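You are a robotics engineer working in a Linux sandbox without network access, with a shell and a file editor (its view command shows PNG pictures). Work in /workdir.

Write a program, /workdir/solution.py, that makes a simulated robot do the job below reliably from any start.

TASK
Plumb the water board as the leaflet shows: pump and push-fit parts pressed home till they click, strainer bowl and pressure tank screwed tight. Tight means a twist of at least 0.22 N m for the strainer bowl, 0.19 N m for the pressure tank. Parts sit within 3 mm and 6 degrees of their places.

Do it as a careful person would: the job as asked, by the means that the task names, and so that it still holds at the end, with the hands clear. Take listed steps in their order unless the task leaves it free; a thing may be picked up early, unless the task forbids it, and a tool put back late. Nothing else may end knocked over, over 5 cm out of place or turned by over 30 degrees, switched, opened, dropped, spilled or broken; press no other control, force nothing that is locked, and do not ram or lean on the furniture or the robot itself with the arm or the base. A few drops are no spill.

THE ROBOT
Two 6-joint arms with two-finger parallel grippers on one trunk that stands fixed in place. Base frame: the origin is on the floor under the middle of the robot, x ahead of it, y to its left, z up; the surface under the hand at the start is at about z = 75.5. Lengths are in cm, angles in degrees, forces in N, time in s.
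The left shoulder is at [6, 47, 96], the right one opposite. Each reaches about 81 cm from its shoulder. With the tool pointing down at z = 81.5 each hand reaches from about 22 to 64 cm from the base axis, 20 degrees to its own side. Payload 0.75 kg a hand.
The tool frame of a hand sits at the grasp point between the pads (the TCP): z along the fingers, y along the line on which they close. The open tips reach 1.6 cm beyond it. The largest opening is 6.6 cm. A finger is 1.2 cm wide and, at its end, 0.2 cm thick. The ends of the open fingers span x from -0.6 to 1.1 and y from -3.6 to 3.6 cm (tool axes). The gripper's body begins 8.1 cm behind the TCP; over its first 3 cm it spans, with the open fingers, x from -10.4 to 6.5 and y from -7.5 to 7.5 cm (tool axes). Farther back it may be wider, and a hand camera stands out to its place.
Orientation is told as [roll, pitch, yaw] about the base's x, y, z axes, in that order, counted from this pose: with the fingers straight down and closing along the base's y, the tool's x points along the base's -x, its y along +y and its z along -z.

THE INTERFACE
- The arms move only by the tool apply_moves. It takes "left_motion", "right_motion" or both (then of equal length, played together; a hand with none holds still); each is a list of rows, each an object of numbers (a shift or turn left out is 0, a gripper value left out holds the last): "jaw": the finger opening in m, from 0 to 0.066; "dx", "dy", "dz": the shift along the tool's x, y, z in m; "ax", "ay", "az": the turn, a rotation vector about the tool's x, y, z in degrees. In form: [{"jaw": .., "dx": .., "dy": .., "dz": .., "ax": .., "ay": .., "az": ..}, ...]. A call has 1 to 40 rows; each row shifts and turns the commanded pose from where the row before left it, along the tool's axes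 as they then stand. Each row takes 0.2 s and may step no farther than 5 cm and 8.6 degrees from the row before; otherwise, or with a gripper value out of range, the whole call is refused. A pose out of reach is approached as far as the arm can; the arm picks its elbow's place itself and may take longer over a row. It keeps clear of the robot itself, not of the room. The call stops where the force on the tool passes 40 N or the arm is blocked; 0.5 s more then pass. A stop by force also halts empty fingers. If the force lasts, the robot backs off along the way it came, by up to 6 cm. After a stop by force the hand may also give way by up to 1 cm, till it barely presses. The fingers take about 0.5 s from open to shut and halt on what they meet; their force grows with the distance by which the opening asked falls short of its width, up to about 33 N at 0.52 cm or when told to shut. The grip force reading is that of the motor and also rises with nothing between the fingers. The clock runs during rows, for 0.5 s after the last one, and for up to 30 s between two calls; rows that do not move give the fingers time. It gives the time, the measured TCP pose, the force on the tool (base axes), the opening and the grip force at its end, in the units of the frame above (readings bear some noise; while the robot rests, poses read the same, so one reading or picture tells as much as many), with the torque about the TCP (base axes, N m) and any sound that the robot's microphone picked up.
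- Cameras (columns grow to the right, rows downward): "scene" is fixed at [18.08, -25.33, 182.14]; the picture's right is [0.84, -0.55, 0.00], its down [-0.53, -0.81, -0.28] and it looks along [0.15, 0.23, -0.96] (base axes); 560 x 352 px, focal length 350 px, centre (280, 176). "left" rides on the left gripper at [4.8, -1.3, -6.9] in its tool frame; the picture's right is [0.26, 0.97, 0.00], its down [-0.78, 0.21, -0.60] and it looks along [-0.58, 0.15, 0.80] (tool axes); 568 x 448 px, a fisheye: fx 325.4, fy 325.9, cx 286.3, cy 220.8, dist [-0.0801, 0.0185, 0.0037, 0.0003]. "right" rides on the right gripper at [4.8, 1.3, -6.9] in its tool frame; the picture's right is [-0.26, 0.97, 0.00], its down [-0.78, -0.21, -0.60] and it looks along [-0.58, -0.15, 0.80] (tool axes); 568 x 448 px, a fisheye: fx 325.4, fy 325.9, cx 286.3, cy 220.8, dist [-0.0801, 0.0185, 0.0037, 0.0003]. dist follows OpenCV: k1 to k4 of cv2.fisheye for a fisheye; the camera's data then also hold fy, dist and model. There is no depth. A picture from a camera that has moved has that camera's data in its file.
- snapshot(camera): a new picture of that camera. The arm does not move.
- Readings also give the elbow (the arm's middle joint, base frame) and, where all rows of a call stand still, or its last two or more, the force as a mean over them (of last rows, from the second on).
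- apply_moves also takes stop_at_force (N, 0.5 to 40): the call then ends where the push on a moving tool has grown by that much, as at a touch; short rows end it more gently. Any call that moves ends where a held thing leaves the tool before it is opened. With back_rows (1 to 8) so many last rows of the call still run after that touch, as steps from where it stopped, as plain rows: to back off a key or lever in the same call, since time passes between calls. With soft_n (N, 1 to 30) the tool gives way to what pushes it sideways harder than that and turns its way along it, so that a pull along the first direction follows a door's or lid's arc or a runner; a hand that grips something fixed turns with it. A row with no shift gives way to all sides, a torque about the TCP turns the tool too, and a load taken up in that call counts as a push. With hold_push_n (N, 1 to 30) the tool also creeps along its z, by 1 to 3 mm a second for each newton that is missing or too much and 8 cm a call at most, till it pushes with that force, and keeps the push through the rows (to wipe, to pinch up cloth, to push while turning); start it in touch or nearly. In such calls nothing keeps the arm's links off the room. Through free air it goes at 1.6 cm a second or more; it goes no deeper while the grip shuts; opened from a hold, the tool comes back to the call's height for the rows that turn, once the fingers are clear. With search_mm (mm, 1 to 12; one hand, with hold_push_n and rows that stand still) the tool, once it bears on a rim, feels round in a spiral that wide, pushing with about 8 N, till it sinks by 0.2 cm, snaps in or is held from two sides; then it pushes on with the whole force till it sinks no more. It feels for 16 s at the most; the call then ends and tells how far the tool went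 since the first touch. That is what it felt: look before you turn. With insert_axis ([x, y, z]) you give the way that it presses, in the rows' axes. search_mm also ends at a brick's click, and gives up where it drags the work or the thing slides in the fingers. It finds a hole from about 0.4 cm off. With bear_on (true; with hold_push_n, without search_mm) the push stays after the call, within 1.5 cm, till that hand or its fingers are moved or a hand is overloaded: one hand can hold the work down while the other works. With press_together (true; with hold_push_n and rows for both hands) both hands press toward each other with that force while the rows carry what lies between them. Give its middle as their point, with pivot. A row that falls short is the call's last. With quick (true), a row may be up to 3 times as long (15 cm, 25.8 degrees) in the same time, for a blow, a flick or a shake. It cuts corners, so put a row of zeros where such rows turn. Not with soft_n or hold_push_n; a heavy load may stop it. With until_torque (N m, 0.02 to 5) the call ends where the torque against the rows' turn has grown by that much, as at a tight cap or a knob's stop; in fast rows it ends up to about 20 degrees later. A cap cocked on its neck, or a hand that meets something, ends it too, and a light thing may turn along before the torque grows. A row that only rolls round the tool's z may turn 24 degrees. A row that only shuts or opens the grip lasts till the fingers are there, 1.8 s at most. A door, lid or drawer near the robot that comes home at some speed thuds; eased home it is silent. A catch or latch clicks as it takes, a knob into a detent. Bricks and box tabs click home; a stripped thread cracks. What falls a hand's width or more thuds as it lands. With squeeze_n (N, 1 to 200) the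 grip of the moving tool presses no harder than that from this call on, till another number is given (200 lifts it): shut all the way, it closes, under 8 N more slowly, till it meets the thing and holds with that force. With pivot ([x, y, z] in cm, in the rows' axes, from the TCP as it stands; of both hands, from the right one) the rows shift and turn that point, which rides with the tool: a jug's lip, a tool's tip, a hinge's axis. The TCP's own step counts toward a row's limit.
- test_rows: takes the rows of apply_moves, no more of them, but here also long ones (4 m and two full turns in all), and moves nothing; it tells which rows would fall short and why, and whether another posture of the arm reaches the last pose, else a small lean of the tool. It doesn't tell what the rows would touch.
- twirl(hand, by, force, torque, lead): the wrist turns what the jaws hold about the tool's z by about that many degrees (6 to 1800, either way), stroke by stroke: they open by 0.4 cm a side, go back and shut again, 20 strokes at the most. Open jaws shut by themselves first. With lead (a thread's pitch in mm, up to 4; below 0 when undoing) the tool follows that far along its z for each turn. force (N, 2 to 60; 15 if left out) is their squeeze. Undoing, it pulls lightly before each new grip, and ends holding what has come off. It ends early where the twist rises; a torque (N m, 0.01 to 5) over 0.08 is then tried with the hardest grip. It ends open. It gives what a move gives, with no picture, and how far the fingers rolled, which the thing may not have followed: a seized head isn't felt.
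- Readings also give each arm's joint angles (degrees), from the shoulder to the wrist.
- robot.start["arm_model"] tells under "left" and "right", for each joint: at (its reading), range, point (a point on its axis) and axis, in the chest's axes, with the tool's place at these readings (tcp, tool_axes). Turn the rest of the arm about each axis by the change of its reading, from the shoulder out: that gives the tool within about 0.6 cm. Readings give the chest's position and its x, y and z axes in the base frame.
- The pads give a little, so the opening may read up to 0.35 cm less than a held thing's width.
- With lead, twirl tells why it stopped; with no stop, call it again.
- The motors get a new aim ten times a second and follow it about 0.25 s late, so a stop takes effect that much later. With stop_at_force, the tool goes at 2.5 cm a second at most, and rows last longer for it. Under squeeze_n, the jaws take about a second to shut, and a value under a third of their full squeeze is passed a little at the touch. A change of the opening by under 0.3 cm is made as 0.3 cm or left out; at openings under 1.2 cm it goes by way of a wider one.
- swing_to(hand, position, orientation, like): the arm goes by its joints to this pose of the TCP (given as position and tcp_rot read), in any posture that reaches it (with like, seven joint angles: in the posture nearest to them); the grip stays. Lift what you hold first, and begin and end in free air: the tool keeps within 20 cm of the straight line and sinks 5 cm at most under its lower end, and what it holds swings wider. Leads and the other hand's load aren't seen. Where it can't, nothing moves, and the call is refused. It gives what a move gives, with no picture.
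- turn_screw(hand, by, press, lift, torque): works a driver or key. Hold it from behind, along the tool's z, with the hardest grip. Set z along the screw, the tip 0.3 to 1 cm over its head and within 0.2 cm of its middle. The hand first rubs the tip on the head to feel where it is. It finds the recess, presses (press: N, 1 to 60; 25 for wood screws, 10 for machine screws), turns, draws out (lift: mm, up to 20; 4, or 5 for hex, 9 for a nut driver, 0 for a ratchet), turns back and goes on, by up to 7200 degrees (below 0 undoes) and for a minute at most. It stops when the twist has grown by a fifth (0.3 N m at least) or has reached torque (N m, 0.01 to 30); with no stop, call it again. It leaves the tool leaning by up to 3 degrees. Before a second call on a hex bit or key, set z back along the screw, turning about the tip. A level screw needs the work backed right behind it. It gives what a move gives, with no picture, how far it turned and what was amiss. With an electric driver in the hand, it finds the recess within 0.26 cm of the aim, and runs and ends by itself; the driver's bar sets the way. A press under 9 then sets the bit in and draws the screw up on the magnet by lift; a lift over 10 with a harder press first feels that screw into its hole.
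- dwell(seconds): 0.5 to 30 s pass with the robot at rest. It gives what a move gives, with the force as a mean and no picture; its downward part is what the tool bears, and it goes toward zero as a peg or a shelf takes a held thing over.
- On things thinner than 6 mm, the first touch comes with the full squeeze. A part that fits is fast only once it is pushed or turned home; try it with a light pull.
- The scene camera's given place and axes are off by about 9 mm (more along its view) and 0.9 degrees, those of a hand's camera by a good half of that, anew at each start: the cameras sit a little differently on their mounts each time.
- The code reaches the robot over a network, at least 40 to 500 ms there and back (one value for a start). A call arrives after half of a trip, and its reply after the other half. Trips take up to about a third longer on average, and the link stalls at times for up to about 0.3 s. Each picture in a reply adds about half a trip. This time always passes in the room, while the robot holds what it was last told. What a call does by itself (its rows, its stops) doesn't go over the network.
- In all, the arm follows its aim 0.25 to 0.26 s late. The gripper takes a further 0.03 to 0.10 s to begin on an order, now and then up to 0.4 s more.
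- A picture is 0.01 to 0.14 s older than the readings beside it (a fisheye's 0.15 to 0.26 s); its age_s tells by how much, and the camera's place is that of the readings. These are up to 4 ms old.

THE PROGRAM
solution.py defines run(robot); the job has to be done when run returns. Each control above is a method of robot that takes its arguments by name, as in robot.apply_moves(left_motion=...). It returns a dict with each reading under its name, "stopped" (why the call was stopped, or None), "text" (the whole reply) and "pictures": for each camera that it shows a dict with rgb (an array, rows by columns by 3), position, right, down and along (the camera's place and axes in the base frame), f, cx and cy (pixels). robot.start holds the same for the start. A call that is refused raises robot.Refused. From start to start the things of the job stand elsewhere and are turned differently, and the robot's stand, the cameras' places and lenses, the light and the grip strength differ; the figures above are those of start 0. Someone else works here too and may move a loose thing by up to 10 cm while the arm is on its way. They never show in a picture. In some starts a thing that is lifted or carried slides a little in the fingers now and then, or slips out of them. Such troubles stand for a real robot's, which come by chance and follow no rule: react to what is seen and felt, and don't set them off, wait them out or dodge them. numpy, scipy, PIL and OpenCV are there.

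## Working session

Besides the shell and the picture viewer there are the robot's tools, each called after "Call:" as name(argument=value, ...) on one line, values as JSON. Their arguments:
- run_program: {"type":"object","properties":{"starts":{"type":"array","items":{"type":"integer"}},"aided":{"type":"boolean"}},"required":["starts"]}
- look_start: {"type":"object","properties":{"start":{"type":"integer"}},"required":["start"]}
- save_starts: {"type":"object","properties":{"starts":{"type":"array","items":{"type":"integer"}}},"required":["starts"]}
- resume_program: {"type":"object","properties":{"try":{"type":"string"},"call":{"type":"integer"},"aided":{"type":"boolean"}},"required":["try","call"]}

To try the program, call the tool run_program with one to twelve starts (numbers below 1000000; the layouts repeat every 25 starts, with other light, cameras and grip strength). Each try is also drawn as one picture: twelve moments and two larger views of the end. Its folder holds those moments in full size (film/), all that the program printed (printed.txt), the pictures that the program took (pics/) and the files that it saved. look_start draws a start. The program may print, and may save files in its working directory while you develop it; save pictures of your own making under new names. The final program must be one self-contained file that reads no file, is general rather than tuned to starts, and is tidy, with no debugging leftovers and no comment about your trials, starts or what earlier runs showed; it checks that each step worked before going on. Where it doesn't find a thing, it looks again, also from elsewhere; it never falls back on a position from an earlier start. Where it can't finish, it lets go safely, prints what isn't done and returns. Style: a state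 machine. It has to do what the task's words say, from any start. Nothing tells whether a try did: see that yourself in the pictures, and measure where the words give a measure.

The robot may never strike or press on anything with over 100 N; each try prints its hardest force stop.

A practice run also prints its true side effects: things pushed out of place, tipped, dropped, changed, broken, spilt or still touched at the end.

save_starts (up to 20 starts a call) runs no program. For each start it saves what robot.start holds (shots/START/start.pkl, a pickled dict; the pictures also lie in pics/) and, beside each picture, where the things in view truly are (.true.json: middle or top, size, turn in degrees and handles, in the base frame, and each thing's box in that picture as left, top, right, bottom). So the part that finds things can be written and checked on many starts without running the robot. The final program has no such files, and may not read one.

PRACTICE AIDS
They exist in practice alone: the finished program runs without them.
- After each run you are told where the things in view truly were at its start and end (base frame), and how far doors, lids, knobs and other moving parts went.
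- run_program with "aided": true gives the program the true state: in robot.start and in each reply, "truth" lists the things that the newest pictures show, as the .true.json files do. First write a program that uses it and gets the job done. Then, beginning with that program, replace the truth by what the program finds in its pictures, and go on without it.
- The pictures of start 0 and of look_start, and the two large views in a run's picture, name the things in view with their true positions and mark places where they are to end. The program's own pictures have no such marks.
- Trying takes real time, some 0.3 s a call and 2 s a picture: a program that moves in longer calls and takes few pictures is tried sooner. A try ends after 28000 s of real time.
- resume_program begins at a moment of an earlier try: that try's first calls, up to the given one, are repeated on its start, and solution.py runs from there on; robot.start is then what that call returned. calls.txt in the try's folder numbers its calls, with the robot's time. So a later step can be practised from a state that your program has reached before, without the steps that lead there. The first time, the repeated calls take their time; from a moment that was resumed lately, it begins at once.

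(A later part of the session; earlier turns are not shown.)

```bash
cd /workdir && cat src/35_jobs* src/50_arm*
```

```text
# ---------------------------------------------------------------- parts, their grips and their seats

PAD = np.array([0.4, 0.0, 0.9])          # the middle of the finger pads, in the tool frame
LEANS, SPINS = np.arange(0, 181, 10), np.arange(0, 360, 10)

FIX, PASS, SHIFT = range(3)              # what a grip is good for at best: fixing a part, handing it over, or moving it
ASKEW, ENDWISE = (-30, 30), (75, 105)


class Handle(typing.NamedTuple):
    """A round stretch of a part where it may be gripped.

    bite is how far the fingertips pass its middle, and play how much wider they open. In a tight
    spot the grip may slide along it, and close at a slant in the given range.
    """

    middle: tuple
    axis: np.ndarray
    diameter: float
    bite: float = 0.7
    cost: float = 0
    use: int = FIX
    slide: float = 0
    slant: tuple = (-4, 4)
    play: float = 1.4

    @property
    def opening(self):
        return min(self.diameter + self.play, OPEN)


def grip_poses(handle, spin, lean, roll, bite, slide=0, slant=0):
    """Poses of the tool in the part's frame. Each number may be an array."""
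    def along(axis, lengths):
        return translations(np.atleast_1d(lengths)[:, None] * axis)

    return (frame(handle.axis, across(handle.axis)[0], handle.middle) @ along(Z, slide) @ turn(Z, spin) @ turn(X, slant)
            @ turn(Y, 180 - lean) @ turn(Z, roll) @ shift(-PAD[0], 0, -FINGERTIP) @ along(Z, bite))


class Part(Body):
    """A loose part.

    seat is its place in the board's frame, depth how far it sinks into that place, and joint how it
    is fixed there. folds tells how often it looks the same in a full turn about its z; 0 means round.
    """

    def __init__(self, name, shape, seat, depth, joint, handles, folds=0, pinch=(0, 200), weight=0.2, two_ended=False,
                 faint=0.4, sink=0.5):
        super().__init__(name, shape)
        self.seat, self.depth, self.joint, self.handles = seat, depth, joint, handles
        self.folds, self.pinch, self.weight, self.two_ended = folds, pinch, weight, two_ended
        self.faint, self.sink, self.leans = faint, sink, False
        self.threaded, self.fitted, self.turned, self.setbacks = False, False, 0, 0

    def grips(self):
        """The grips that close squarely on the middle of a handle, with the spins about it side by side."""
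        kinds = [(h, lean, roll) for h in self.handles if h.use != SHIFT for lean in LEANS for roll in (0, 180)]
        return Grips(self, np.concatenate([grip_poses(h, SPINS, lean, roll, h.bite) for h, lean, roll in kinds]),
                     [h for h, _, _ in kinds for _ in SPINS], 1 if self.folds else len(SPINS))

    def holds(self, width, handle):
        """Whether fingers that stop at this width have the handle between them."""
        return max(0.4 * handle.diameter, self.pinch[0] + 0.05) < width < handle.diameter + 0.4


class Grips:
    """Ways to hold a part, as poses of the tool in its frame. Runs of stride grips differ by a spin that doesn't show."""

    def __init__(self, part, poses, handles, stride=1):
        self.poses, self.handles, self.stride = poses, handles, stride
        self.widths, self.openings, self.costs, self.uses = np.array(
            [(h.diameter, h.opening, h.cost, h.use) for h in handles], float).reshape(-1, 4).T
        for width, opening in set(zip(self.widths, self.openings)):
            chosen = np.flatnonzero((self.widths == width) & (self.openings == opening))
            for jaw, back in ((width + 0.3, 0), (opening, 0), (opening, 1.5), (opening, 3)):
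                balls = placed(self.poses[chosen[::stride]] @ shift(0, 0, -back), hand_balls(jaw))
                gaps = part.shape.distance(balls[..., :3].reshape(-1, 3), 4.0).reshape(balls.shape[:2]) - balls[..., 3]
                self.costs[chosen[np.repeat(gaps.min(1), stride) < 0]] = np.inf

    def beside(self, grip, width, wanted=True):
        """The cost of each grip for a second hand, while a first one holds the part with this grip."""
        costs, first = np.full(len(self.costs), np.inf), placed(grip, np.vstack([hand_balls(width), finger_balls(width + 1)]))
        for second in np.unique(self.widths):
            chosen = np.flatnonzero(np.isfinite(self.costs) & (self.widths == second) & wanted
                                    & (angle(self.poses[:, :3, 2], grip[:3, 2]) > 45))
            for part in np.array_split(chosen, len(chosen) // 100 + 1):
                balls = placed(self.poses[part], np.vstack([hand_balls(second), finger_balls(second + 1.4)]))
                costs[part] = tightness(ball_gaps(balls, first) - 0.15) * 2
        return costs


def make_parts():
    """The parts in the leaflet's order."""
    def port(name, z):
        return shift(MANIFOLD_X, PORTS[name], z)

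    def link(name, span, colour, seat):
        handles = [Handle((0, 0, 4.05), Y, 1.16, 0.9, slide=span / 2 - 2.9, slant=ASKEW)]
        for y in (-span / 2, span / 2):
            handles += [Handle((0, y, 3.2), Z, 2.06, 0.7, 1, PASS, 1.0, (-15, 15)),
                        Handle((0, y, 0.7), Z, 1.16, 0.7, 1, PASS, 0.3, ASKEW),
                        Handle((0, y - np.sign(y), 4.05), Y, 2.06, 0.7, 1, SHIFT, 0.8, (-15, 15))]
        return Part(name, link_shape(span, colour), seat, 1.7, 'push', handles, folds=2)

    stem = PORT_TOP - 1.72
    parts = [
        Part('pump', pump_shape(), shift(*CRADLE, 0), 0.8, 'push',
             [Handle((0, 0.2, 3.68), Y, 4.88, 1.2, slide=0.5), Handle((0, -4.5, 3.68), Y, 4.88, 1.2, 8, SHIFT, 2)],
             folds=1, weight=3),
        Part('screen', screen_shape(), shift(*STRAINER, 2.6), 0.9, 'set',
             [Handle((0, 0, 3.2), Z, 2.3, slide=0.4), Handle((0, 0, 0.8), Z, 2.3, 0.7, 1, PASS, 0.4),
              Handle((0, 0, 2), Z, 4.0, 0.7, 2, SHIFT, 0, ENDWISE)], pinch=(0, 8), two_ended=True),
        Part('ring', ring_shape(), shift(*STRAINER, 2.22), 1.3, 'set', [Handle((0, 0, 0.2), Z, 5.0, 0.7)], pinch=(4.6, 200),
             two_ended=True),
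        Part('bowl', bowl_shape(), shift(*STRAINER, 2.5), 1.0, 'screw', [Handle((0, 0, 3.2), Z, 4.7, 1.0, slide=0.5)],
             faint=0.2, sink=-0.4),
        link('short link', 7.5, BLACK, shift(MANIFOLD_X - 3.75, PORTS['link'], stem) @ turn(Z, 90)),
        link('long link', 9.0, PAINTS['blue'], shift(OUTLET[0], OUTLET[1] - 4.5, stem)),
        Part('tank', tank_shape(), port('tank', 3.03), 1.05, 'screw',
             [Handle((0, 0, z), Z, 5.58, 1.2, cost, slide=0.7) for z, cost in ((9.3, 0.5), (7.0, 0), (4.5, 1))]
             + [Handle((0, 0, 0.5), Z, 1.56, 0.9, 8, SHIFT, 0, (-10, 10)),
                Handle((0, 0, 12.95), Z, 0.84, 0.9, 9, SHIFT, 0, (-10, 10))], weight=1.5, sink=0.2),
        Part('stop', stop_shape(), port('stop', stem), 1.7, 'push',
             [Handle((0, 0, 2.65), Z, 1.8, 0.55, slant=(-15, 15)), Handle((0, 0, 0.7), Z, 1.18, 0.5, 1, PASS, 0.2, ASKEW),
              Handle((0, 0, 1.65), Z, 3.3, 0.55, 2, SHIFT, 0, ENDWISE)]),
        Part('gauge', gauge_shape(), port('gauge', stem), 1.7, 'push',
             [Handle((0, 0, 3.8), Z, 4.2, 0.8, slide=0.3), Handle((0, 0, 0.8), Z, 1.16, 0.7, 1, PASS, 0.3)], weight=0.6)]
    parts += [Part(f'{colour} riser', riser_shape(PAINTS[colour]), port(colour, stem), 1.7, 'push',
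                   [Handle((0, 0, 4.6), Z, 1.18, 0.9, slide=0.8), Handle((0, 0, 3.4), Z, 1.18, 0.9, 0.5, slant=ASKEW),
                    Handle((0, 0, 1.4), Z, 1.18, 0.9, 0.5, PASS, 0.8)], two_ended=True)
              for colour in ('green', 'red', 'blue')]
    parts += [Part(f'{colour} valve', valve_shape(PAINTS[colour]), port(colour, stem + 4.5), 1.7, 'push',
                   [Handle((0, 0, 4.5), Z, 2.16, 0.8, slide=0.4), Handle((0, 0, 1.1), Z, 2.16, 0.7, 1, PASS, 0.4)], folds=1)
              for colour in ('green', 'red', 'blue')]
    return parts
# ---------------------------------------------------------------- the arms

UPPER_ARM, FOREARM, HAND, BEND = np.hypot(30, 6), 30.0, 19.97, np.degrees(np.arctan2(30, 6))
FINGERS_DOWN = np.diag([-1.0, 1.0, -1.0])
WRIST_TO_TOOL = shift(HAND, 0, 0) @ turn(Y, -90) @ pose(FINGERS_DOWN)
JOINT_LIMITS = np.array([(-100, -85, 17, -165, 14, -168), (110, 71, 152, 165, 112, 168)], float)
PLAY = np.array([0.13, 1.15, 0.3, 0.08, 0.25, 0.17])           # degrees that friction holds each joint back
COMPLIANCE = np.array([0.27, 0.3, 0.19, 1.2, 0.6, 2.5])        # degrees that each joint gives per N m
ERROR_SPREAD = np.array([0.8, 0.4, 0.7, 2.8, 1.8, 2.4, 0.5, 0.3, 0.3, 0.3, 0.3, 0.2, 0.2, 0.08, 0.08, 0.08])
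OPEN, FINGERTIP = 6.6, 1.6


def finger_shape(side):
    blade = [(x, side * y, z) for z, xs, ys in ((1.6, (-0.085, 0.955), (0, 0.01)), (-4, (-1.97, 2.05), (0.48, 2.59)))
             for x in xs for y in ys]
    return Shape([Hull(blade, BLACK), Rod((1.6, side * 0.54, -4), (1.6, side * 2.6, -4), 0.6, BLACK, trust=-1),
                  box((-2.6, 2.4), (side * 0.7, side * 3.3), (-9, -3.95), BLACK, trust=-1)], 0.12)


FINGERS = {side: finger_shape(side) for side in (-1, 1)}


def finger_bodies(tool, width):
    return [Body('finger', shape, tool @ shift(0, side * width / 2, 0)) for side, shape in FINGERS.items()]


PALM = Shape([box((-2.6, 2.6), (-7.5, 7.5), (-12, -8), BLACK, trust=-1), box((2.6, 6.5), (-3, 3), (-12, -6.9), BLACK, trust=-1),
              Rod((0, 0, -9), (0, 0, -23), 3.6, BLACK, trust=-1)])


def finger_balls(width):
    """Balls (x, y, z, radius) that fill both fingers, in the tool frame."""
    balls = []
    for z in (1.5, 1.0, 0.4, -0.3, -1.2, -2.3, -3.6, -5.2, -7.0):
        back = 1.6 - z
        radius = min(0.08 + 0.16 * back, 1.15)
        xs = np.linspace(max(-0.085 - 0.336 * back, -2.7) + radius, 0.955 + 0.21 * back - radius, 3)
        balls += [(x, side * (width / 2 + 0.07 * back + radius), z, radius) for x in xs for side in (-1, 1)]
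    return np.array(balls)


PALM_BALLS = np.array([(0, y, -9.9, 2.4) for y in (-5.7, -2.85, 0, 2.85, 5.7)]
                      + [(4.7, -1, -8, 2.1), (4.7, 1, -8, 2.1), (3.2, 0, -11, 2.3), (-8.2, 0, -12, 3.0),
                         (-4.2, 0, -13, 2.7), (0, 0, -13.5, 3.4), (0, 0, -17, 3.3), (0, 0, -20, 3.8)])


def hand_balls(width):
    return np.vstack([finger_balls(width), PALM_BALLS])


def placed(poses, balls):
    centres = carry(poses, balls[:, :3])
    return np.concatenate([centres, np.broadcast_to(balls[:, 3:], centres.shape[:-1] + (1,))], -1)


class Arm:
    """Kinematics of one arm. Joint angles are as read; poses are true unless they are called nominal."""

    def __init__(self, side, start):
        self.side, self.sign = side, 1 if side == 'right' else -1
        self.shoulder = np.array(start['chest position']) + (5.97, -47 * self.sign, 0.03)
        self.error = np.zeros(len(ERROR_SPREAD))
        self.load, self.grip, self.handle, self.bias = None, None, None, np.eye(4)
        self.read(start)
        self.trim = np.zeros(6)
        self.aim, self.aim_known = self.joints + self.lag(self.joints), False
        self.stated_mount = inverse(self.nominal(self.joints)) @ View(start['pictures'][side]).pose
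        self.mount = self.stated_mount

    def read(self, reply):
        joints = np.delete(reply[f'{self.side}_joint angles'], 2)
        position = self.nominal(joints)[:3, 3]
        rates = self.jacobian(joints, position)[3:]
        miss = reply[f'{self.side}_position'] - position
        self.joints = joints + rates.T @ np.linalg.solve(rates @ rates.T + 0.1 * np.eye(3), miss)
        self.width = reply[f'{self.side}_width']
        self.force = np.array(reply[f'{self.side}_contact_force'])
        self.torque = np.array(reply[f'{self.side}_ft_torque'])
        self.follow()

    def follow(self):
        """Keeps the load with the hand."""
        if self.load:
            self.load.pose = self.tool @ inverse(self.grip)

    def _links(self, joints):
        q = np.moveaxis(np.asarray(joints, float), -1, 0)
        upper = shift(self.shoulder) @ turn(Z, self.sign * q[0]) @ turn(Y, q[1] - BEND)
        elbow = upper @ shift(UPPER_ARM, 0, 0) @ turn(Y, q[2] - 90 + BEND)
        wrist = elbow @ shift(FOREARM, 0, 0) @ turn(X, self.sign * q[3])
        return elbow, wrist, wrist @ turn(Y, q[4]) @ turn(X, self.sign * q[5]) @ WRIST_TO_TOOL

    def nominal(self, joints):
        return self._links(joints)[2]

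    def nominal_joints(self, tools):
        hand = tools @ inverse(WRIST_TO_TOOL)
        wrist = hand[..., :3, 3] - self.shoulder
        reach = norm(wrist)
        rise = np.degrees(np.arcsin(wrist[..., 2] / reach))
        upper, lower = (np.degrees(np.arccos(np.clip((a * a + reach ** 2 - b * b) / (2 * a * reach), -1, 1)))
                        for a, b in ((UPPER_ARM, FOREARM), (FOREARM, UPPER_ARM)))
        m = inverse(turn(Z, heading(wrist)) @ turn(Y, lower - rise)) @ hand
        wrist_angles = np.degrees([self.sign * np.arctan2(m[..., 1, 0], -m[..., 2, 0]),
                                   np.arccos(np.clip(m[..., 0, 0], -1, 1)),
                                   self.sign * np.arctan2(m[..., 0, 1], m[..., 0, 2])])
        return np.stack([self.sign * heading(wrist), BEND - rise - upper, 90 - BEND + upper + lower, *wrist_angles], -1)

    def _ends(self, error):
        """How the arm's foot and its hand sit differently from the drawing."""
        foot = nudged(shift(self.shoulder), np.r_[error[9:11], 0, error[6:9]]) @ shift(-self.shoulder)
        return foot, nudged(np.eye(4), np.r_[error[11:13], 0, error[13:16]])

    def forward(self, joints, error=None):
        error = self.error if error is None else error
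        foot, hand = self._ends(error)
        return foot @ self.nominal(joints + error[:6]) @ hand

    def solve(self, tools):
        foot, hand = self._ends(self.error)
        return self.nominal_joints(inverse(foot) @ tools @ inverse(hand)) - self.error[:6]

    @property
    def tool(self):
        return self.forward(self.joints)

    @staticmethod
    def slack(joints):
        """Degrees left to the nearest joint limit."""
        return np.minimum(joints - JOINT_LIMITS[0], JOINT_LIMITS[1] - joints).min(-1)

    def jacobian(self, joints, point):
        """The turn of the hand (degrees) and the shift of a point on it for a degree at each joint."""
        elbow, wrist, tool = self._links(joints)
        axes = np.array([self.sign * Z, elbow[:3, 1], elbow[:3, 1], self.sign * wrist[:3, 0], wrist[:3, 1],
                         self.sign * tool[:3, 2]])
        origins = np.array([self.shoulder, self.shoulder, elbow[:3, 3]] + 3 * [wrist[:3, 3]])
        return np.c_[axes, np.radians(np.cross(axes, point - origins))].T

    def give(self, joints, force, point, torque=(0, 0, 0)):
        """How far the aim must lie beyond the joints for the hand to exert this force and torque."""
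        return COMPLIANCE * (np.r_[torque, np.degrees(force) / 100] @ self.jacobian(joints, point))

    def softness(self, point, axis):
        """How far a point of the hand gives along the axis for each newton."""
        return axis @ self.jacobian(self.joints, point)[3:] @ self.give(self.joints, axis, point)

    def lag(self, joints):
        """How far the aim lies beyond the joints at rest, friction aside."""
        tool = self.nominal(joints)
        sag = np.array([0, -0.027 * norm(tool[:2, 3] - self.shoulder[:2]), -0.2, 0, -0.1, 0])
        return sag + self.trim + self.give(joints, (self.load.weight if self.load else 0) * Z, tool[:3, 3])

    @property
    def strain(self):
        """How far the aim pulls each joint against its friction and against what the hand touches."""
        return self.aim - self.joints - self.lag(self.joints)

    def learn(self, slid):
        """Corrects the lag after a move in free air. slid is the way of each joint that has just slid slowly."""
        excess = self.strain - np.where(slid, PLAY * slid, np.clip(self.strain, -PLAY, PLAY))
        self.trim = np.clip(self.trim + 0.3 * excess, -0.9, 0.9)

    def balls(self, joints, width):
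        """Balls that fill the hand and the arm at each of a stack of postures."""
        elbow, wrist, _ = self._links(joints)
        along = np.array([(x, 0, 0, 3.6) for x in (0, 6, 12, 18, 24)])
        return np.concatenate([placed(self.forward(joints), hand_balls(width)), placed(elbow, along)], -2)

    def rows_to(self, aims, pace=1.0):
        """Rows that take the aim through these postures, none longer than pace times the limit."""
        rows = []
        for aim in aims:
            count = max(1, int(np.ceil(norm(aim - self.aim) / 30 / pace)))
            while True:
                poses = self.nominal(self.aim + np.linspace(0, 1, count + 1)[:, None] * (aim - self.aim))
                steps = inverse(poses[:-1]) @ poses[1:]
                turns = Rotation.from_matrix(steps[:, :3, :3]).as_rotvec(degrees=True)
                excess = max(norm(steps[:, :3, 3]).max() / 4.9, norm(turns).max() / 8.5) / pace
                if excess <= 1:
                    break
                count = max(count + 1, int(count * excess))
            rows += [dict(zip(('dx', 'dy', 'dz', 'ax', 'ay', 'az'), map(float, (*step[:3, 3] / 100, *rotation))))
                     for step, rotation in zip(steps, turns)]
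            self.aim = aim
        return rows
```

```bash
cd /workdir && cat src/55_rig*
```

```text
# ---------------------------------------------------------------- moving among things

HOME = np.array([10, -25, 115, 0, 70, 0], float)
TRUNK = 10.0                             # how far the arms stay from the base's axis


class Trouble(Exception):
    """A step can't go on as planned."""


class Halted(Trouble):
    """The robot has cut a move short."""


class Twisted(Halted):
    """A turning hand has met the torque at which it was to stop."""


def ball_gaps(balls, others):
    """The smallest gap between each set of balls and one other set."""
    gaps = cdist(balls[..., :3].reshape(-1, 3), others[:, :3]) - others[:, 3]
    return (gaps.min(1).reshape(balls.shape[:-1]) - balls[..., 3]).min(-1)


class Rig:
    """Both arms, the things around them, and the moves that keep clear of those."""

    def __init__(self, robot):
        self.robot = robot
        self.left, self.right = self.arms = [Arm(side, robot.start) for side in ('left', 'right')]
        self.bodies = []
        self.heard = ''

    def other(self, arm):
        return self.right if arm is self.left else self.left

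    # -- clearance

    def gaps(self, balls, skip=(), within=3.0):
        """The smallest gap between each set of balls and the trunk, the table or the things on it."""
        flat = balls.reshape(-1, 4)
        gaps = np.minimum(np.minimum(flat[:, 2] - TABLE, norm(flat[:, :2]) - TRUNK) - flat[:, 3], within)
        for body in self.bodies:
            if body.pose is not None and body not in skip:
                near = np.flatnonzero(norm(flat[:, :3] - body.middle) - flat[:, 3] < body.shape.reach + gaps)
                if len(near):
                    gaps[near] = body.distance(flat[near, :3], gaps[near] + flat[near, 3]) - flat[near, 3]
        return gaps.reshape(balls.shape[:-1]).min(-1)

    def clearance(self, arm, postures, width, skip=()):
        """The gap between an arm with its load and everything else, at each of a stack of postures."""
        balls, other = arm.balls(postures, width), self.other(arm)
        if arm.load:
            marks = np.c_[carry(inverse(arm.grip), arm.load.shape.marks), np.zeros(len(arm.load.shape.marks))]
            balls = np.concatenate([balls, placed(arm.forward(postures), marks)], -2)
        gaps = self.gaps(balls, [arm.load, *skip])
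        return gaps if other in skip else np.minimum(gaps, ball_gaps(balls, other.balls(other.joints, other.width)))

    # -- calls

    def play(self, arm, rows, **options):
        """Plays the rows; raises Trouble if the robot stops short."""
        for first in range(0, len(rows), 40):
            self.hear(arm, self.robot.apply_moves(**{f'{arm.side}_motion': rows[first:first + 40]}, **options))

    def hear(self, arm, reply):
        self.heard += reply.get('heard') or ''
        for each in self.arms:
            each.read(reply)
        if reply['stopped'] or any('out of reach' in key for key in reply):
            arm.aim, arm.aim_known = arm.joints, False
            reason = reply['stopped'] or 'fell short'
            raise (Twisted if 'torque' in reason else Halted)(f'the {arm.side} arm {reason}')

    def fix_aim(self, arm):
        """Tells the arm its aim outright, as rows only ever shift it."""
        tool = arm.nominal(arm.aim)
        angles = Rotation.from_matrix(tool[:3, :3] @ FINGERS_DOWN).as_euler('xyz', degrees=True)
        with contextlib.suppress(self.robot.Refused):
            self.hear(arm, self.robot.swing_to(hand=arm.side, position=tool[:3, 3].tolist(), orientation=angles.tolist(),
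                                               like=np.insert(arm.joints, 2, 0).tolist()))
            arm.aim_known = True

    def move(self, arm, postures, pace=1.0, jaw=None, push=0, **options):
        """Moves through the postures, leading each joint by what its friction holds back, and pushing down so hard."""
        aims, here, lead = [], arm.joints, np.clip(arm.strain, -PLAY, PLAY)
        for posture in postures:
            extra = arm.give(posture, -push * Z, arm.nominal(posture)[:3, 3])
            way = posture - here + extra
            wanted = np.where(np.abs(way) > 0.03, PLAY * np.sign(way), lead)
            if pace < 0.5 and np.abs(wanted - lead).max() > 0.6:
                aims.append(here + arm.lag(here) + 0.15 * lead + 0.85 * wanted)
            aims.append(posture + arm.lag(posture) + wanted + extra)
            here, lead = posture, wanted
        rows, before = arm.rows_to(aims, pace), arm.joints
        if jaw is not None:
            rows[max(len(rows) // 2, len(rows) - 4)]['jaw'] = jaw / 100
        self.play(arm, rows + [{}] * (pace > 0.1), **options, **({'quick': True} if pace > 1 else {}))
        return np.sign(lead) * ((arm.joints - before) * np.sign(lead) > 0.15)

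    def line(self, arm, goal, pace=0.2):
        """Moves the tool straight to the goal."""
        start, step = arm.tool, offset(arm.tool, goal)
        count = int(np.ceil(max(norm(step[3:]) / 2.5, norm(step[:3]) / 8, 0.1)))
        postures = arm.solve(np.array([nudged(start, step * (k + 1) / count) for k in range(count)]))
        if arm.slack(postures).min() < -4:
            raise Trouble('a straight move is out of reach')
        self.move(arm, postures, pace)

    def nudge(self, arm, goal, point, axis, pace=0.08):
        """One small step that brings a point of the hand to where the goal has it; tells which joints slid.

        The shoulder is slow to reverse, so it keeps its way where a slight tilt or a slight miss
        along the axis allows it.
        """
        at = carry(arm.tool, point)
        miss = np.r_[offset(arm.tool, goal)[:3], carry(goal, point) - at]
        weights = np.zeros((6, 6))
        weights[:3, :3], weights[3:, 3:] = np.eye(3) / 0.6, np.eye(3) / 0.03 - np.outer(axis, axis) * (1 / 0.03 - 1 / 0.12)
        matrix, options = weights @ arm.jacobian(arm.joints, at), []
        for free in ([0, 1, 2, 3, 4, 5], [0, 2, 3, 4, 5]):
            step = np.zeros(6)
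            step[free] = np.linalg.lstsq(np.vstack([matrix[:, free], np.eye(len(free)) / 3]),
                                         np.r_[weights @ miss, np.zeros(len(free))], rcond=None)[0]
            options.append((norm(matrix @ step - weights @ miss) ** 2 + 5 * (step[1] * arm.strain[1] < 0), step))
        return self.move(arm, [arm.joints + min(options, key=lambda option: option[0])[1]], pace)

    def settle(self, arm, goal, point=PAD, axis=Z, within=0.06, tries=5):
        """Nudges the hand in free air till the point is at its goal, above all across the axis."""
        for _ in range(tries):
            miss = carry(goal, point) - carry(arm.tool, point)
            trace('settle', miss=miss, tilt=apart(arm.tool, goal)[1], strain=arm.strain, trim=arm.trim)
            if norm(np.cross(miss, axis)) < within and abs(miss @ axis) < 0.25 and apart(arm.tool, goal)[1] < 1.2:
                return
            slid = self.nudge(arm, goal, point, axis)
            if norm(carry(goal, point) - carry(arm.tool, point)) > 1.1:
                raise Trouble(f'something is in the way of the {arm.side} arm')
            arm.learn(slid)

    def creep(self, arm, goal, point, axis, stride, pace=0.08):
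        """Advances along the axis to the goal in short steps that keep the course; False if something is in the way."""
        def left():
            return (carry(goal, point) - carry(arm.tool, point)) @ axis

        mark, lag = left(), max(6 * arm.softness(carry(arm.tool, point), axis), 0.25)
        while left() > 0.15:
            mark = max(mark - stride if mark > 1.3 * stride else min(mark - 0.15, 0), left() - max(stride, 1.2 * lag))
            slid = self.nudge(arm, shift(-mark * axis) @ goal, point, axis, pace)
            trace('creep', mark=mark, miss=carry(shift(-mark * axis) @ goal, point) - carry(arm.tool, point), F=arm.force, lag=lag)
            if left() > mark + lag or (axis[2] < -0.9 and arm.force[2] > 11 and left() > mark + 0.1):
                return False
            if left() < mark + 0.15:
                arm.learn(slid)
        return True

    def grip(self, arm, jaw, squeeze=200):
        """Works the fingers, and waits till they are at rest."""
        for _ in range(8):
            before = arm.width
            self.play(arm, [{'jaw': jaw / 100}] + [{}] * (1 if squeeze > 8 else 4), squeeze_n=squeeze)
            if squeeze > 8 or abs(arm.width - before) < 0.04:
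                return

    def bear(self, arm, goal, force, point, pace=0.12):
        """Aims at the goal, and so far beyond it that the point of the hand pushes down with the force."""
        posture = arm.solve(goal)
        push = arm.give(posture, -force * Z, carry(goal, point))
        lead = PLAY * np.clip((posture - arm.joints + push) / 0.1, -1, 1)
        self.play(arm, arm.rows_to([posture + arm.lag(posture) + lead + push], pace) + [{}])

    # -- routes

    def travel(self, arm, goal, jaw=None):
        """Goes to the posture by a clear route, after the other arm has made way if need be."""
        width, other = max(arm.width, jaw or 0), self.other(arm)
        ends = arm.joints + np.linspace(0.2, 1, 9)[:, None] * (goal - arm.joints)
        if not other.load and ball_gaps(arm.balls(ends, width), other.balls(other.joints, other.width)).min() < 2:
            self.park(other)
        self.move(arm, self.route(arm, goal, width), 0.8 if arm.load else 1.0, jaw)
        if not arm.aim_known and self.clearance(arm, arm.joints[None], arm.width)[0] > 2:
            self.fix_aim(arm)

    def route(self, arm, goal, width):
        ends = np.array([arm.joints, goal])
        tips = arm.forward(ends)[:, :3, 3]
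        room = self.clearance(arm, ends, width)

        @functools.cache
        def clear(first, last):
            first, last = np.array(first), np.array(last)
            count = int(np.ceil(np.abs(last - first) @ (1.2, 1.2, 0.9, 0.3, 0.4, 0.2) / 2)) + 1
            postures = first + np.linspace(0, 1, count + 1)[:, None] * (last - first)
            away = norm(arm.forward(postures)[:, None, :3, 3] - tips)
            wanted = np.minimum((np.minimum(room, 1.5) - 0.15 + 0.15 * away).min(1), 2.5)
            return (self.clearance(arm, postures, width) >= wanted).all()

        def detours():
            yield []
            lifts = np.array([(0, -1, 0, 0, 0.5, 0), (0, -1.5, 1, 0, 0.3, 0)])
            for first, last in sorted(itertools.product((0, 4, 8, 14, 22, 32), repeat=2), key=sum)[1:]:
                for lift in lifts:
                    yield [end + size * lift for end, size in zip(ends, (first, last)) if size]
            random = np.random.default_rng(0)
            for _ in range(40):
                near = ends + random.normal(size=(2, 6)) * (6, 4, 6, 5, 5, 5) + random.uniform(0, 15, (2, 1)) * lifts[1]
                yield [near[0], ends.mean(0) + random.normal(size=6) * 15 + 35 * lifts[1], near[1]]

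        for detour in detours():
            path = [tuple(ends[0]), *(tuple(np.clip(q, *JOINT_LIMITS)) for q in detour), tuple(goal)]
            if all(clear(first, last) for first, last in zip(path, path[1:])):
                return np.array(path[1:])
        raise Trouble(f'no clear route for the {arm.side} arm')

    @staticmethod
    def is_parked(arm):
        return np.abs(arm.joints - HOME)[:3].max() < 5

    def park(self, arm):
        """Draws the arm up and out of the other's way."""
        if not self.is_parked(arm):
            self.move(arm, self.route(arm, HOME, arm.width))
```

```bash
cd /workdir && cat src/65_plan*
```

```text
# ---------------------------------------------------------------- choosing grips and viewpoints

APPROACH, HOVER = 6.5, 3.0               # free way before a grip, and over a seat's mouth
SIGHT = unit((-0.3, 0, 0.95))            # a line of sight that the fingers leave free, in the tool frame
LOOKS = np.array([turn(Z, h) @ turn(Y, -tilt) @ pose(FINGERS_DOWN) @ turn(Z, roll)
                  for tilt in (0, 15, 30, 45, 58) for h in (range(-90, 91, 18) if tilt else [0])
                  for roll in (0, 45, -45, 90, -90, 180)])
MEETING = np.array([36.0, 0.0, 100.0])
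TUMBLES = np.array([pose(r, MEETING) for r in Rotation.random(600, random_state=0).as_matrix()])
HANDING, LAYING = 9, 12                  # the cost of a handover, and of laying a part down

# A way to go on with a held part: where the part is to be brought, and with which grip the other hand takes it there.
Way = collections.namedtuple('Way', 'cost kind place index')


def awkwardness(joints):
    """A cost for postures that are stretched out, twisted or near a joint's limit; infinite out of reach."""
    slack = Arm.slack(joints)
    stretch = np.maximum(75 - joints[..., 2], 0) / 24
    cost = 10 / np.maximum(slack, 1) + np.abs(joints[..., 3]) / 90 + np.abs(joints[..., 5]) / 200 + stretch ** 2
    return np.where(slack > 1.5, cost, np.inf)


def tightness(gaps):
    """A cost for passing close by something; infinite for touching it."""
    return np.where(gaps > 0.03, 1.5 / (np.maximum(gaps, 0) + 0.25), np.inf)


def floor_gaps(tools, width):
    """How high the hand stays over the level z = 0."""
    balls = placed(tools, hand_balls(width))
    return (balls[..., 2] - balls[..., 3]).min(-1)


def strokes(costs):
    """How many spins in a row can be reached when turning clockwise from each spin."""
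    reachable, counts = np.isfinite(costs), np.zeros(costs.shape)
    going = reachable.copy()
    for k in range(1, len(SPINS)):
        going &= np.roll(reachable, k, -1)
        counts += going
    return counts


class Planner:
    """Finds ways to hold and to see things that are in reach and keep clear."""

    def __init__(self, rig, board):
        self.rig, self.board = rig, board

    def efforts(self, arm, tools, widths, moves, skip, push=0):
        """The cost of pushing down so hard at each tool pose, with the hand also passing through the moves from it."""
        joints = arm.solve(tools)
        leads = COMPLIANCE[1] * push * norm(tools[:, :2, 3] - arm.shoulder[:2]) / 100
        costs, gaps = awkwardness(joints + leads[:, None] * np.eye(6)[1]), np.full(len(tools), 3.0)
        stages = [joints] + [arm.solve(moved) for moved in moves]
        for stage in stages[1:]:
            costs[(arm.slack(stage) < -1) | (np.abs(stage - joints).max(-1) > 50)] = np.inf
        for stage in stages:
            for width in np.unique(widths):
                chosen = np.flatnonzero(np.isfinite(costs) & (widths == width) & (gaps > 0))
                if len(chosen):
                    gaps[chosen] = np.minimum(gaps[chosen], self.rig.gaps(arm.balls(stage[chosen], width), skip))
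        return costs + tightness(gaps)

    def pick_costs(self, arm, part, grips):
        costs, valid = grips.costs.copy(), np.isfinite(grips.costs)
        tools = part.pose @ grips.poses[valid]
        moves = [tools @ shift(0, 0, -APPROACH / 2), tools @ shift(0, 0, -APPROACH), shift(0, 0, HOVER + 1) @ tools]
        costs[valid] += self.efforts(arm, tools, grips.openings[valid], moves, [part]) + angle(tools[:, :3, 2], -Z) / 60
        return costs

    @staticmethod
    def odd_grips(arm, part):
        """Grips within reach that are shallow, slanted or off a handle's middle, for a part in a tight spot."""
        random, count, poses, handles = np.random.default_rng(part.setbacks), 40000, [], []
        for handle in part.handles:
            spin, lean, roll, bite, slide, slant = random.uniform(
                (0, 0, 0, 0.25, -handle.slide, handle.slant[0]), (360, 180, 2, handle.bite, handle.slide, handle.slant[1]),
                (count, 6)).T
            grips = grip_poses(handle, spin, lean, 180 * np.floor(roll), bite, slide, slant)
            tools = part.pose @ grips
            for k in np.flatnonzero((tools[:, 2, 2] < -0.3) & np.isfinite(awkwardness(arm.solve(tools))))[:1500]:
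                skew = 5 * round(abs(slant[k] - np.mean(handle.slant)) / 5)
                width = handle.diameter / np.cos(np.radians(skew)) + 1.1 * np.tan(np.radians(skew))
                poses.append(grips[k])
                handles.append(handle._replace(diameter=width, cost=handle.cost + 1 + skew / 12 + 1.5 * (handle.bite - bite[k]),
                                               use=SHIFT if skew > 5 else handle.use, play=0.8))
        return Grips(part, np.reshape(poses, (-1, 4, 4)), handles)

    def fixing_costs(self, arm, part, grips, widths):
        """The cost of fixing the part with each grip, at each of the spins that its seat allows."""
        spins = np.arange(part.folds) * 360 / part.folds if part.folds else SPINS
        seats = self.board.pose @ part.seat @ turn(Z, spins)
        tools = (seats @ grips[:, None]).reshape(-1, 4, 4)
        moves = [tools @ shift(0, 0, -APPROACH / 2), shift(0, 0, part.depth + HOVER) @ tools]
        widths = np.minimum(np.repeat(widths, len(seats)) + 0.8, OPEN)
        costs = self.efforts(arm, tools, widths, moves, [part], 36 * (part.joint == 'push')).reshape(len(grips), len(seats))
        if part.joint == 'screw':
            counts = strokes(costs)
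            costs = np.where(counts >= 3, costs + 50 / (counts + 1), np.inf)
        lean = angle(grips[:, :3, 2], -Z)[:, None]
        return costs + (lean / 35) ** 2 + (lean / 55) ** 8, seats

    def seat_costs(self, part):
        """For each arm, the cost of fixing the part with each of its grips."""
        grips, result = part.grips, {}
        for arm in self.rig.arms:
            costs = np.where(grips.uses == FIX, grips.costs, np.inf)[::grips.stride]
            valid = np.flatnonzero(np.isfinite(costs))
            chosen = valid * grips.stride
            costs[valid] += self.fixing_costs(arm, part, grips.poses[chosen], grips.widths[chosen])[0].min(1)
            result[arm] = np.repeat(costs, grips.stride)
        return result

    def ways_on(self, arm, part, grip, handle, seats):
        """Yields the ways to go on from a grip, the simplest first. Each comes after the least that it can cost."""
        yield 0
        if handle.use == FIX:
            costs, places = self.fixing_costs(arm, part, grip[None], [handle.diameter])
            yield Way(costs.min(), 'fix', places[costs.argmin()], None)
        if handle.use != SHIFT:
            yield HANDING + 4
            yield self.passing(arm, part, grip, handle.diameter, seats[self.rig.other(arm)] + HANDING)
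        yield LAYING + 6
        yield self.resting_place(arm, part, grip, handle.diameter, seats)
        if handle.use != SHIFT:
            yield 2 * HANDING + 8
            costs = np.full(len(seats[arm]), np.inf)
            for index in cheapest(seats[arm], 3):
                back = part.grips.beside(part.grips.poses[index], part.grips.widths[index])
                costs = np.minimum(costs, part.grips.costs + back + seats[arm][index])
            yield self.passing(arm, part, grip, handle.diameter, costs + 2 * HANDING)

    def way_on(self, *held, limit=np.inf, depth=4):
        """The cheapest way on, if there is one under the limit among the first few kinds."""
        best = Way(limit, None, None, None)
        for way in self.ways_on(*held):
            if isinstance(way, Way):
                best = min(best, way, key=lambda each: each.cost)
            elif way >= best.cost or (depth := depth - 1) < 0:
                break
        return best

    def pick_for(self, part):
        """The arm, the grip and the handle to pick the part up with, minding what has to follow."""
        seats, picks, best = self.seat_costs(part), [], (np.inf, None, None, None)
        for arm in self.rig.arms:
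            costs = self.pick_costs(arm, part, part.grips)
            index = (costs + seats[arm]).argmin()
            if costs[index] + seats[arm][index] < best[0]:
                best = costs[index] + seats[arm][index], arm, part.grips, index
            picks += [(costs[k], arm, part.grips, k) for k in varied(costs, 30)]
        if min([pick[0] for pick in picks], default=np.inf) > 7:
            for arm in self.rig.arms:
                grips = self.odd_grips(arm, part)
                costs = self.pick_costs(arm, part, grips)
                picks += [(costs[k], arm, grips, k) for use in (FIX, PASS, SHIFT)
                          for k in cheapest(np.where(grips.uses == use, costs, np.inf), 3)]
        for rank, (cost, arm, grips, index) in enumerate(sorted(picks, key=lambda pick: pick[0])):
            way = self.way_on(arm, part, grips.poses[index], grips.handles[index], seats, limit=best[0] - cost,
                              depth=4 if rank < 4 else 2)
            if way.kind:
                best = cost + way.cost, arm, grips, index
        if best[1] is None:
            raise Trouble(f'no grip on the {part.name} is in reach')
        _, arm, grips, index = best
        return arm, grips.poses[index], grips.handles[index]

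    def passing(self, giver, part, grip, width, costs):
        """The best handover, given what each grip will cost the taker afterwards."""
        taker, grips, best = self.rig.other(giver), part.grips, Way(np.inf, None, None, None)
        costs = costs + grips.beside(grip, width, costs < costs.min() + 12)
        giving = awkwardness(giver.solve(TUMBLES @ grip))
        places, giving = TUMBLES[np.isfinite(giving)], giving[np.isfinite(giving)]
        for index in cheapest(costs, 25):
            tools = places @ grips.poses[index]
            taking = awkwardness(taker.solve(tools)) + awkwardness(taker.solve(tools @ shift(0, 0, -APPROACH)))
            total = costs[index] + giving + taking / 2
            for k in cheapest(np.where(total < best.cost, total, np.inf), 3):
                first, second = (arm.balls(arm.solve(tool), width) for arm, tool in ((giver, places[k] @ grip), (taker, tools[k])))
                if self.rig.gaps(np.vstack([first, second]), [part]) > 1.5 and ball_gaps(first[-8:], second[-8:]) > 1:
                    best = Way(total[k], 'pass', places[k], index)
                    break
        return best

    def swing_range(self, arm, tool, axis_point):
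        """How far the open hand can turn each way from this pose, round an upright axis."""
        ends = []
        for way in (-1, 1):
            angles = way * np.arange(0, 340, 5)
            joints = arm.solve(turn_about(axis_point, Z, angles) @ tool)
            gaps = self.rig.gaps(arm.balls(joints, min(arm.handle.diameter + 1.1, OPEN)), [arm.load])
            free = (arm.slack(joints) > 4) & (gaps > 0.15)
            free = free[1:] & (np.abs(np.diff(joints, axis=0)).max(1) < 20)
            ends.append(angles[np.cumprod(free).sum()])
        return ends

    def resting_place(self, arm, part, grip, width, seats):
        """The best place on the table or the board to lay the part down, for a better grip afterwards."""
        rig, grips, best = self.rig, part.grips, Way(np.inf, None, None, None)
        spots = carry(self.board.pose, grid(np.arange(-16, 17, 3), np.arange(-54, 55, 3), [0]))
        spots[:, 2] = np.where(self.board.distance(spots - Z, 1.0) < 0, BOARD_TOP, TABLE)
        spots = spots[rig.gaps(np.c_[spots + 2 * Z, np.zeros(len(spots))][:, None], [part]) > 1.9]
        moves = (translations(spots)[:, None] @ turn(Z, np.arange(0, 360, 30))).reshape(-1, 4, 4)
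        for rest in resting_poses(part):
            rests = rest @ turn(Z, np.arange(part.folds) * 360 / part.folds if part.folds else SPINS)
            rest = rests[floor_gaps(rests @ grip, width + 1).argmax()]
            if floor_gaps(rest @ grip, width + 1) < -0.3 or carry(rest, part.shape.middle)[2] > 5:
                continue
            places = moves @ rest
            costs = LAYING + awkwardness(arm.solve(places @ grip))
            places, costs = places[np.isfinite(costs)], costs[np.isfinite(costs)]
            again = 30 + np.minimum(*(norm(places[:, :2, 3] - each.shoulder[:2] - (32, 20 * each.sign)) for each in rig.arms)) / 8
            for taker in rig.arms:
                taking = seats[taker] + tightness(floor_gaps(rest @ grips.poses, grips.openings.max()))
                for index in cheapest(taking, 24):
                    again = np.minimum(again, taking[index] + awkwardness(taker.solve(places @ grips.poses[index])))
            for k in cheapest(np.where(costs + again < best.cost, costs + again, np.inf), 150):
                marks = carry(places[k], part.shape.marks)
                under = np.c_[marks[:, :2], np.full(len(marks), BOARD_TOP - 1)]
                room = min(rig.gaps(np.c_[marks + 2 * Z, np.zeros(len(marks))], [part]) - 1.4,
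                           rig.gaps(arm.balls(arm.solve(shift(Z) @ places[k] @ grip), width + 1), [part]))
                if room > 0.4 and np.ptp((self.board.distance(under, 1.0) < 0) * 1) == 0:
                    best = Way(costs[k] + again[k], 'lay', places[k], None)
                    break
        return best

    def viewpoint(self, arm, target, distances, merit, skip=(), clear=3):
        """A posture whose camera has a free view of the target. merit gives a cost for lines of sight.

        Things within clear of the target may be in the way.
        """
        other = self.rig.other(arm)
        looks = turn(Z, heading(target - arm.shoulder)) @ LOOKS
        tools = np.concatenate([shift(target) @ looks @ shift(-arm.mount[:3, 3] - d * SIGHT) for d in distances])
        joints = arm.solve(tools)
        sights = target - carry(tools, arm.mount[:3, 3])
        costs = awkwardness(joints) + np.abs(joints - arm.joints).max(1) / 150 + merit(sights)
        for chosen in np.array_split(cheapest(costs, 240), 6):
            if len(chosen):
                lines = target - unit(sights[chosen])[:, None] * np.linspace(clear, norm(sights[chosen]) - 3, 10).T[..., None]
                lines = np.concatenate([lines, np.zeros(lines.shape[:2] + (1,))], -1)
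                free = np.minimum(self.rig.gaps(lines, skip), ball_gaps(lines, other.balls(other.joints, other.width)))
                room = self.rig.clearance(arm, joints[chosen], OPEN)
                total = costs[chosen] + tightness(free) + tightness(room - 2.2) / 2
                if np.isfinite(total.min()):
                    return joints[chosen[total.argmin()]]
        raise Trouble(f'no free view for the {arm.side} camera')


def cheapest(costs, count):
    """Indices of the lowest finite costs."""
    order = np.argsort(costs)[:count]
    return order[np.isfinite(costs[order])]


def varied(costs, count):
    """Indices of the cheapest grips, no two of which differ in their spin alone."""
    spins = costs.reshape(-1, len(SPINS))
    kinds = cheapest(spins.min(1), count)
    return kinds * len(SPINS) + spins[kinds].argmin(1)
```

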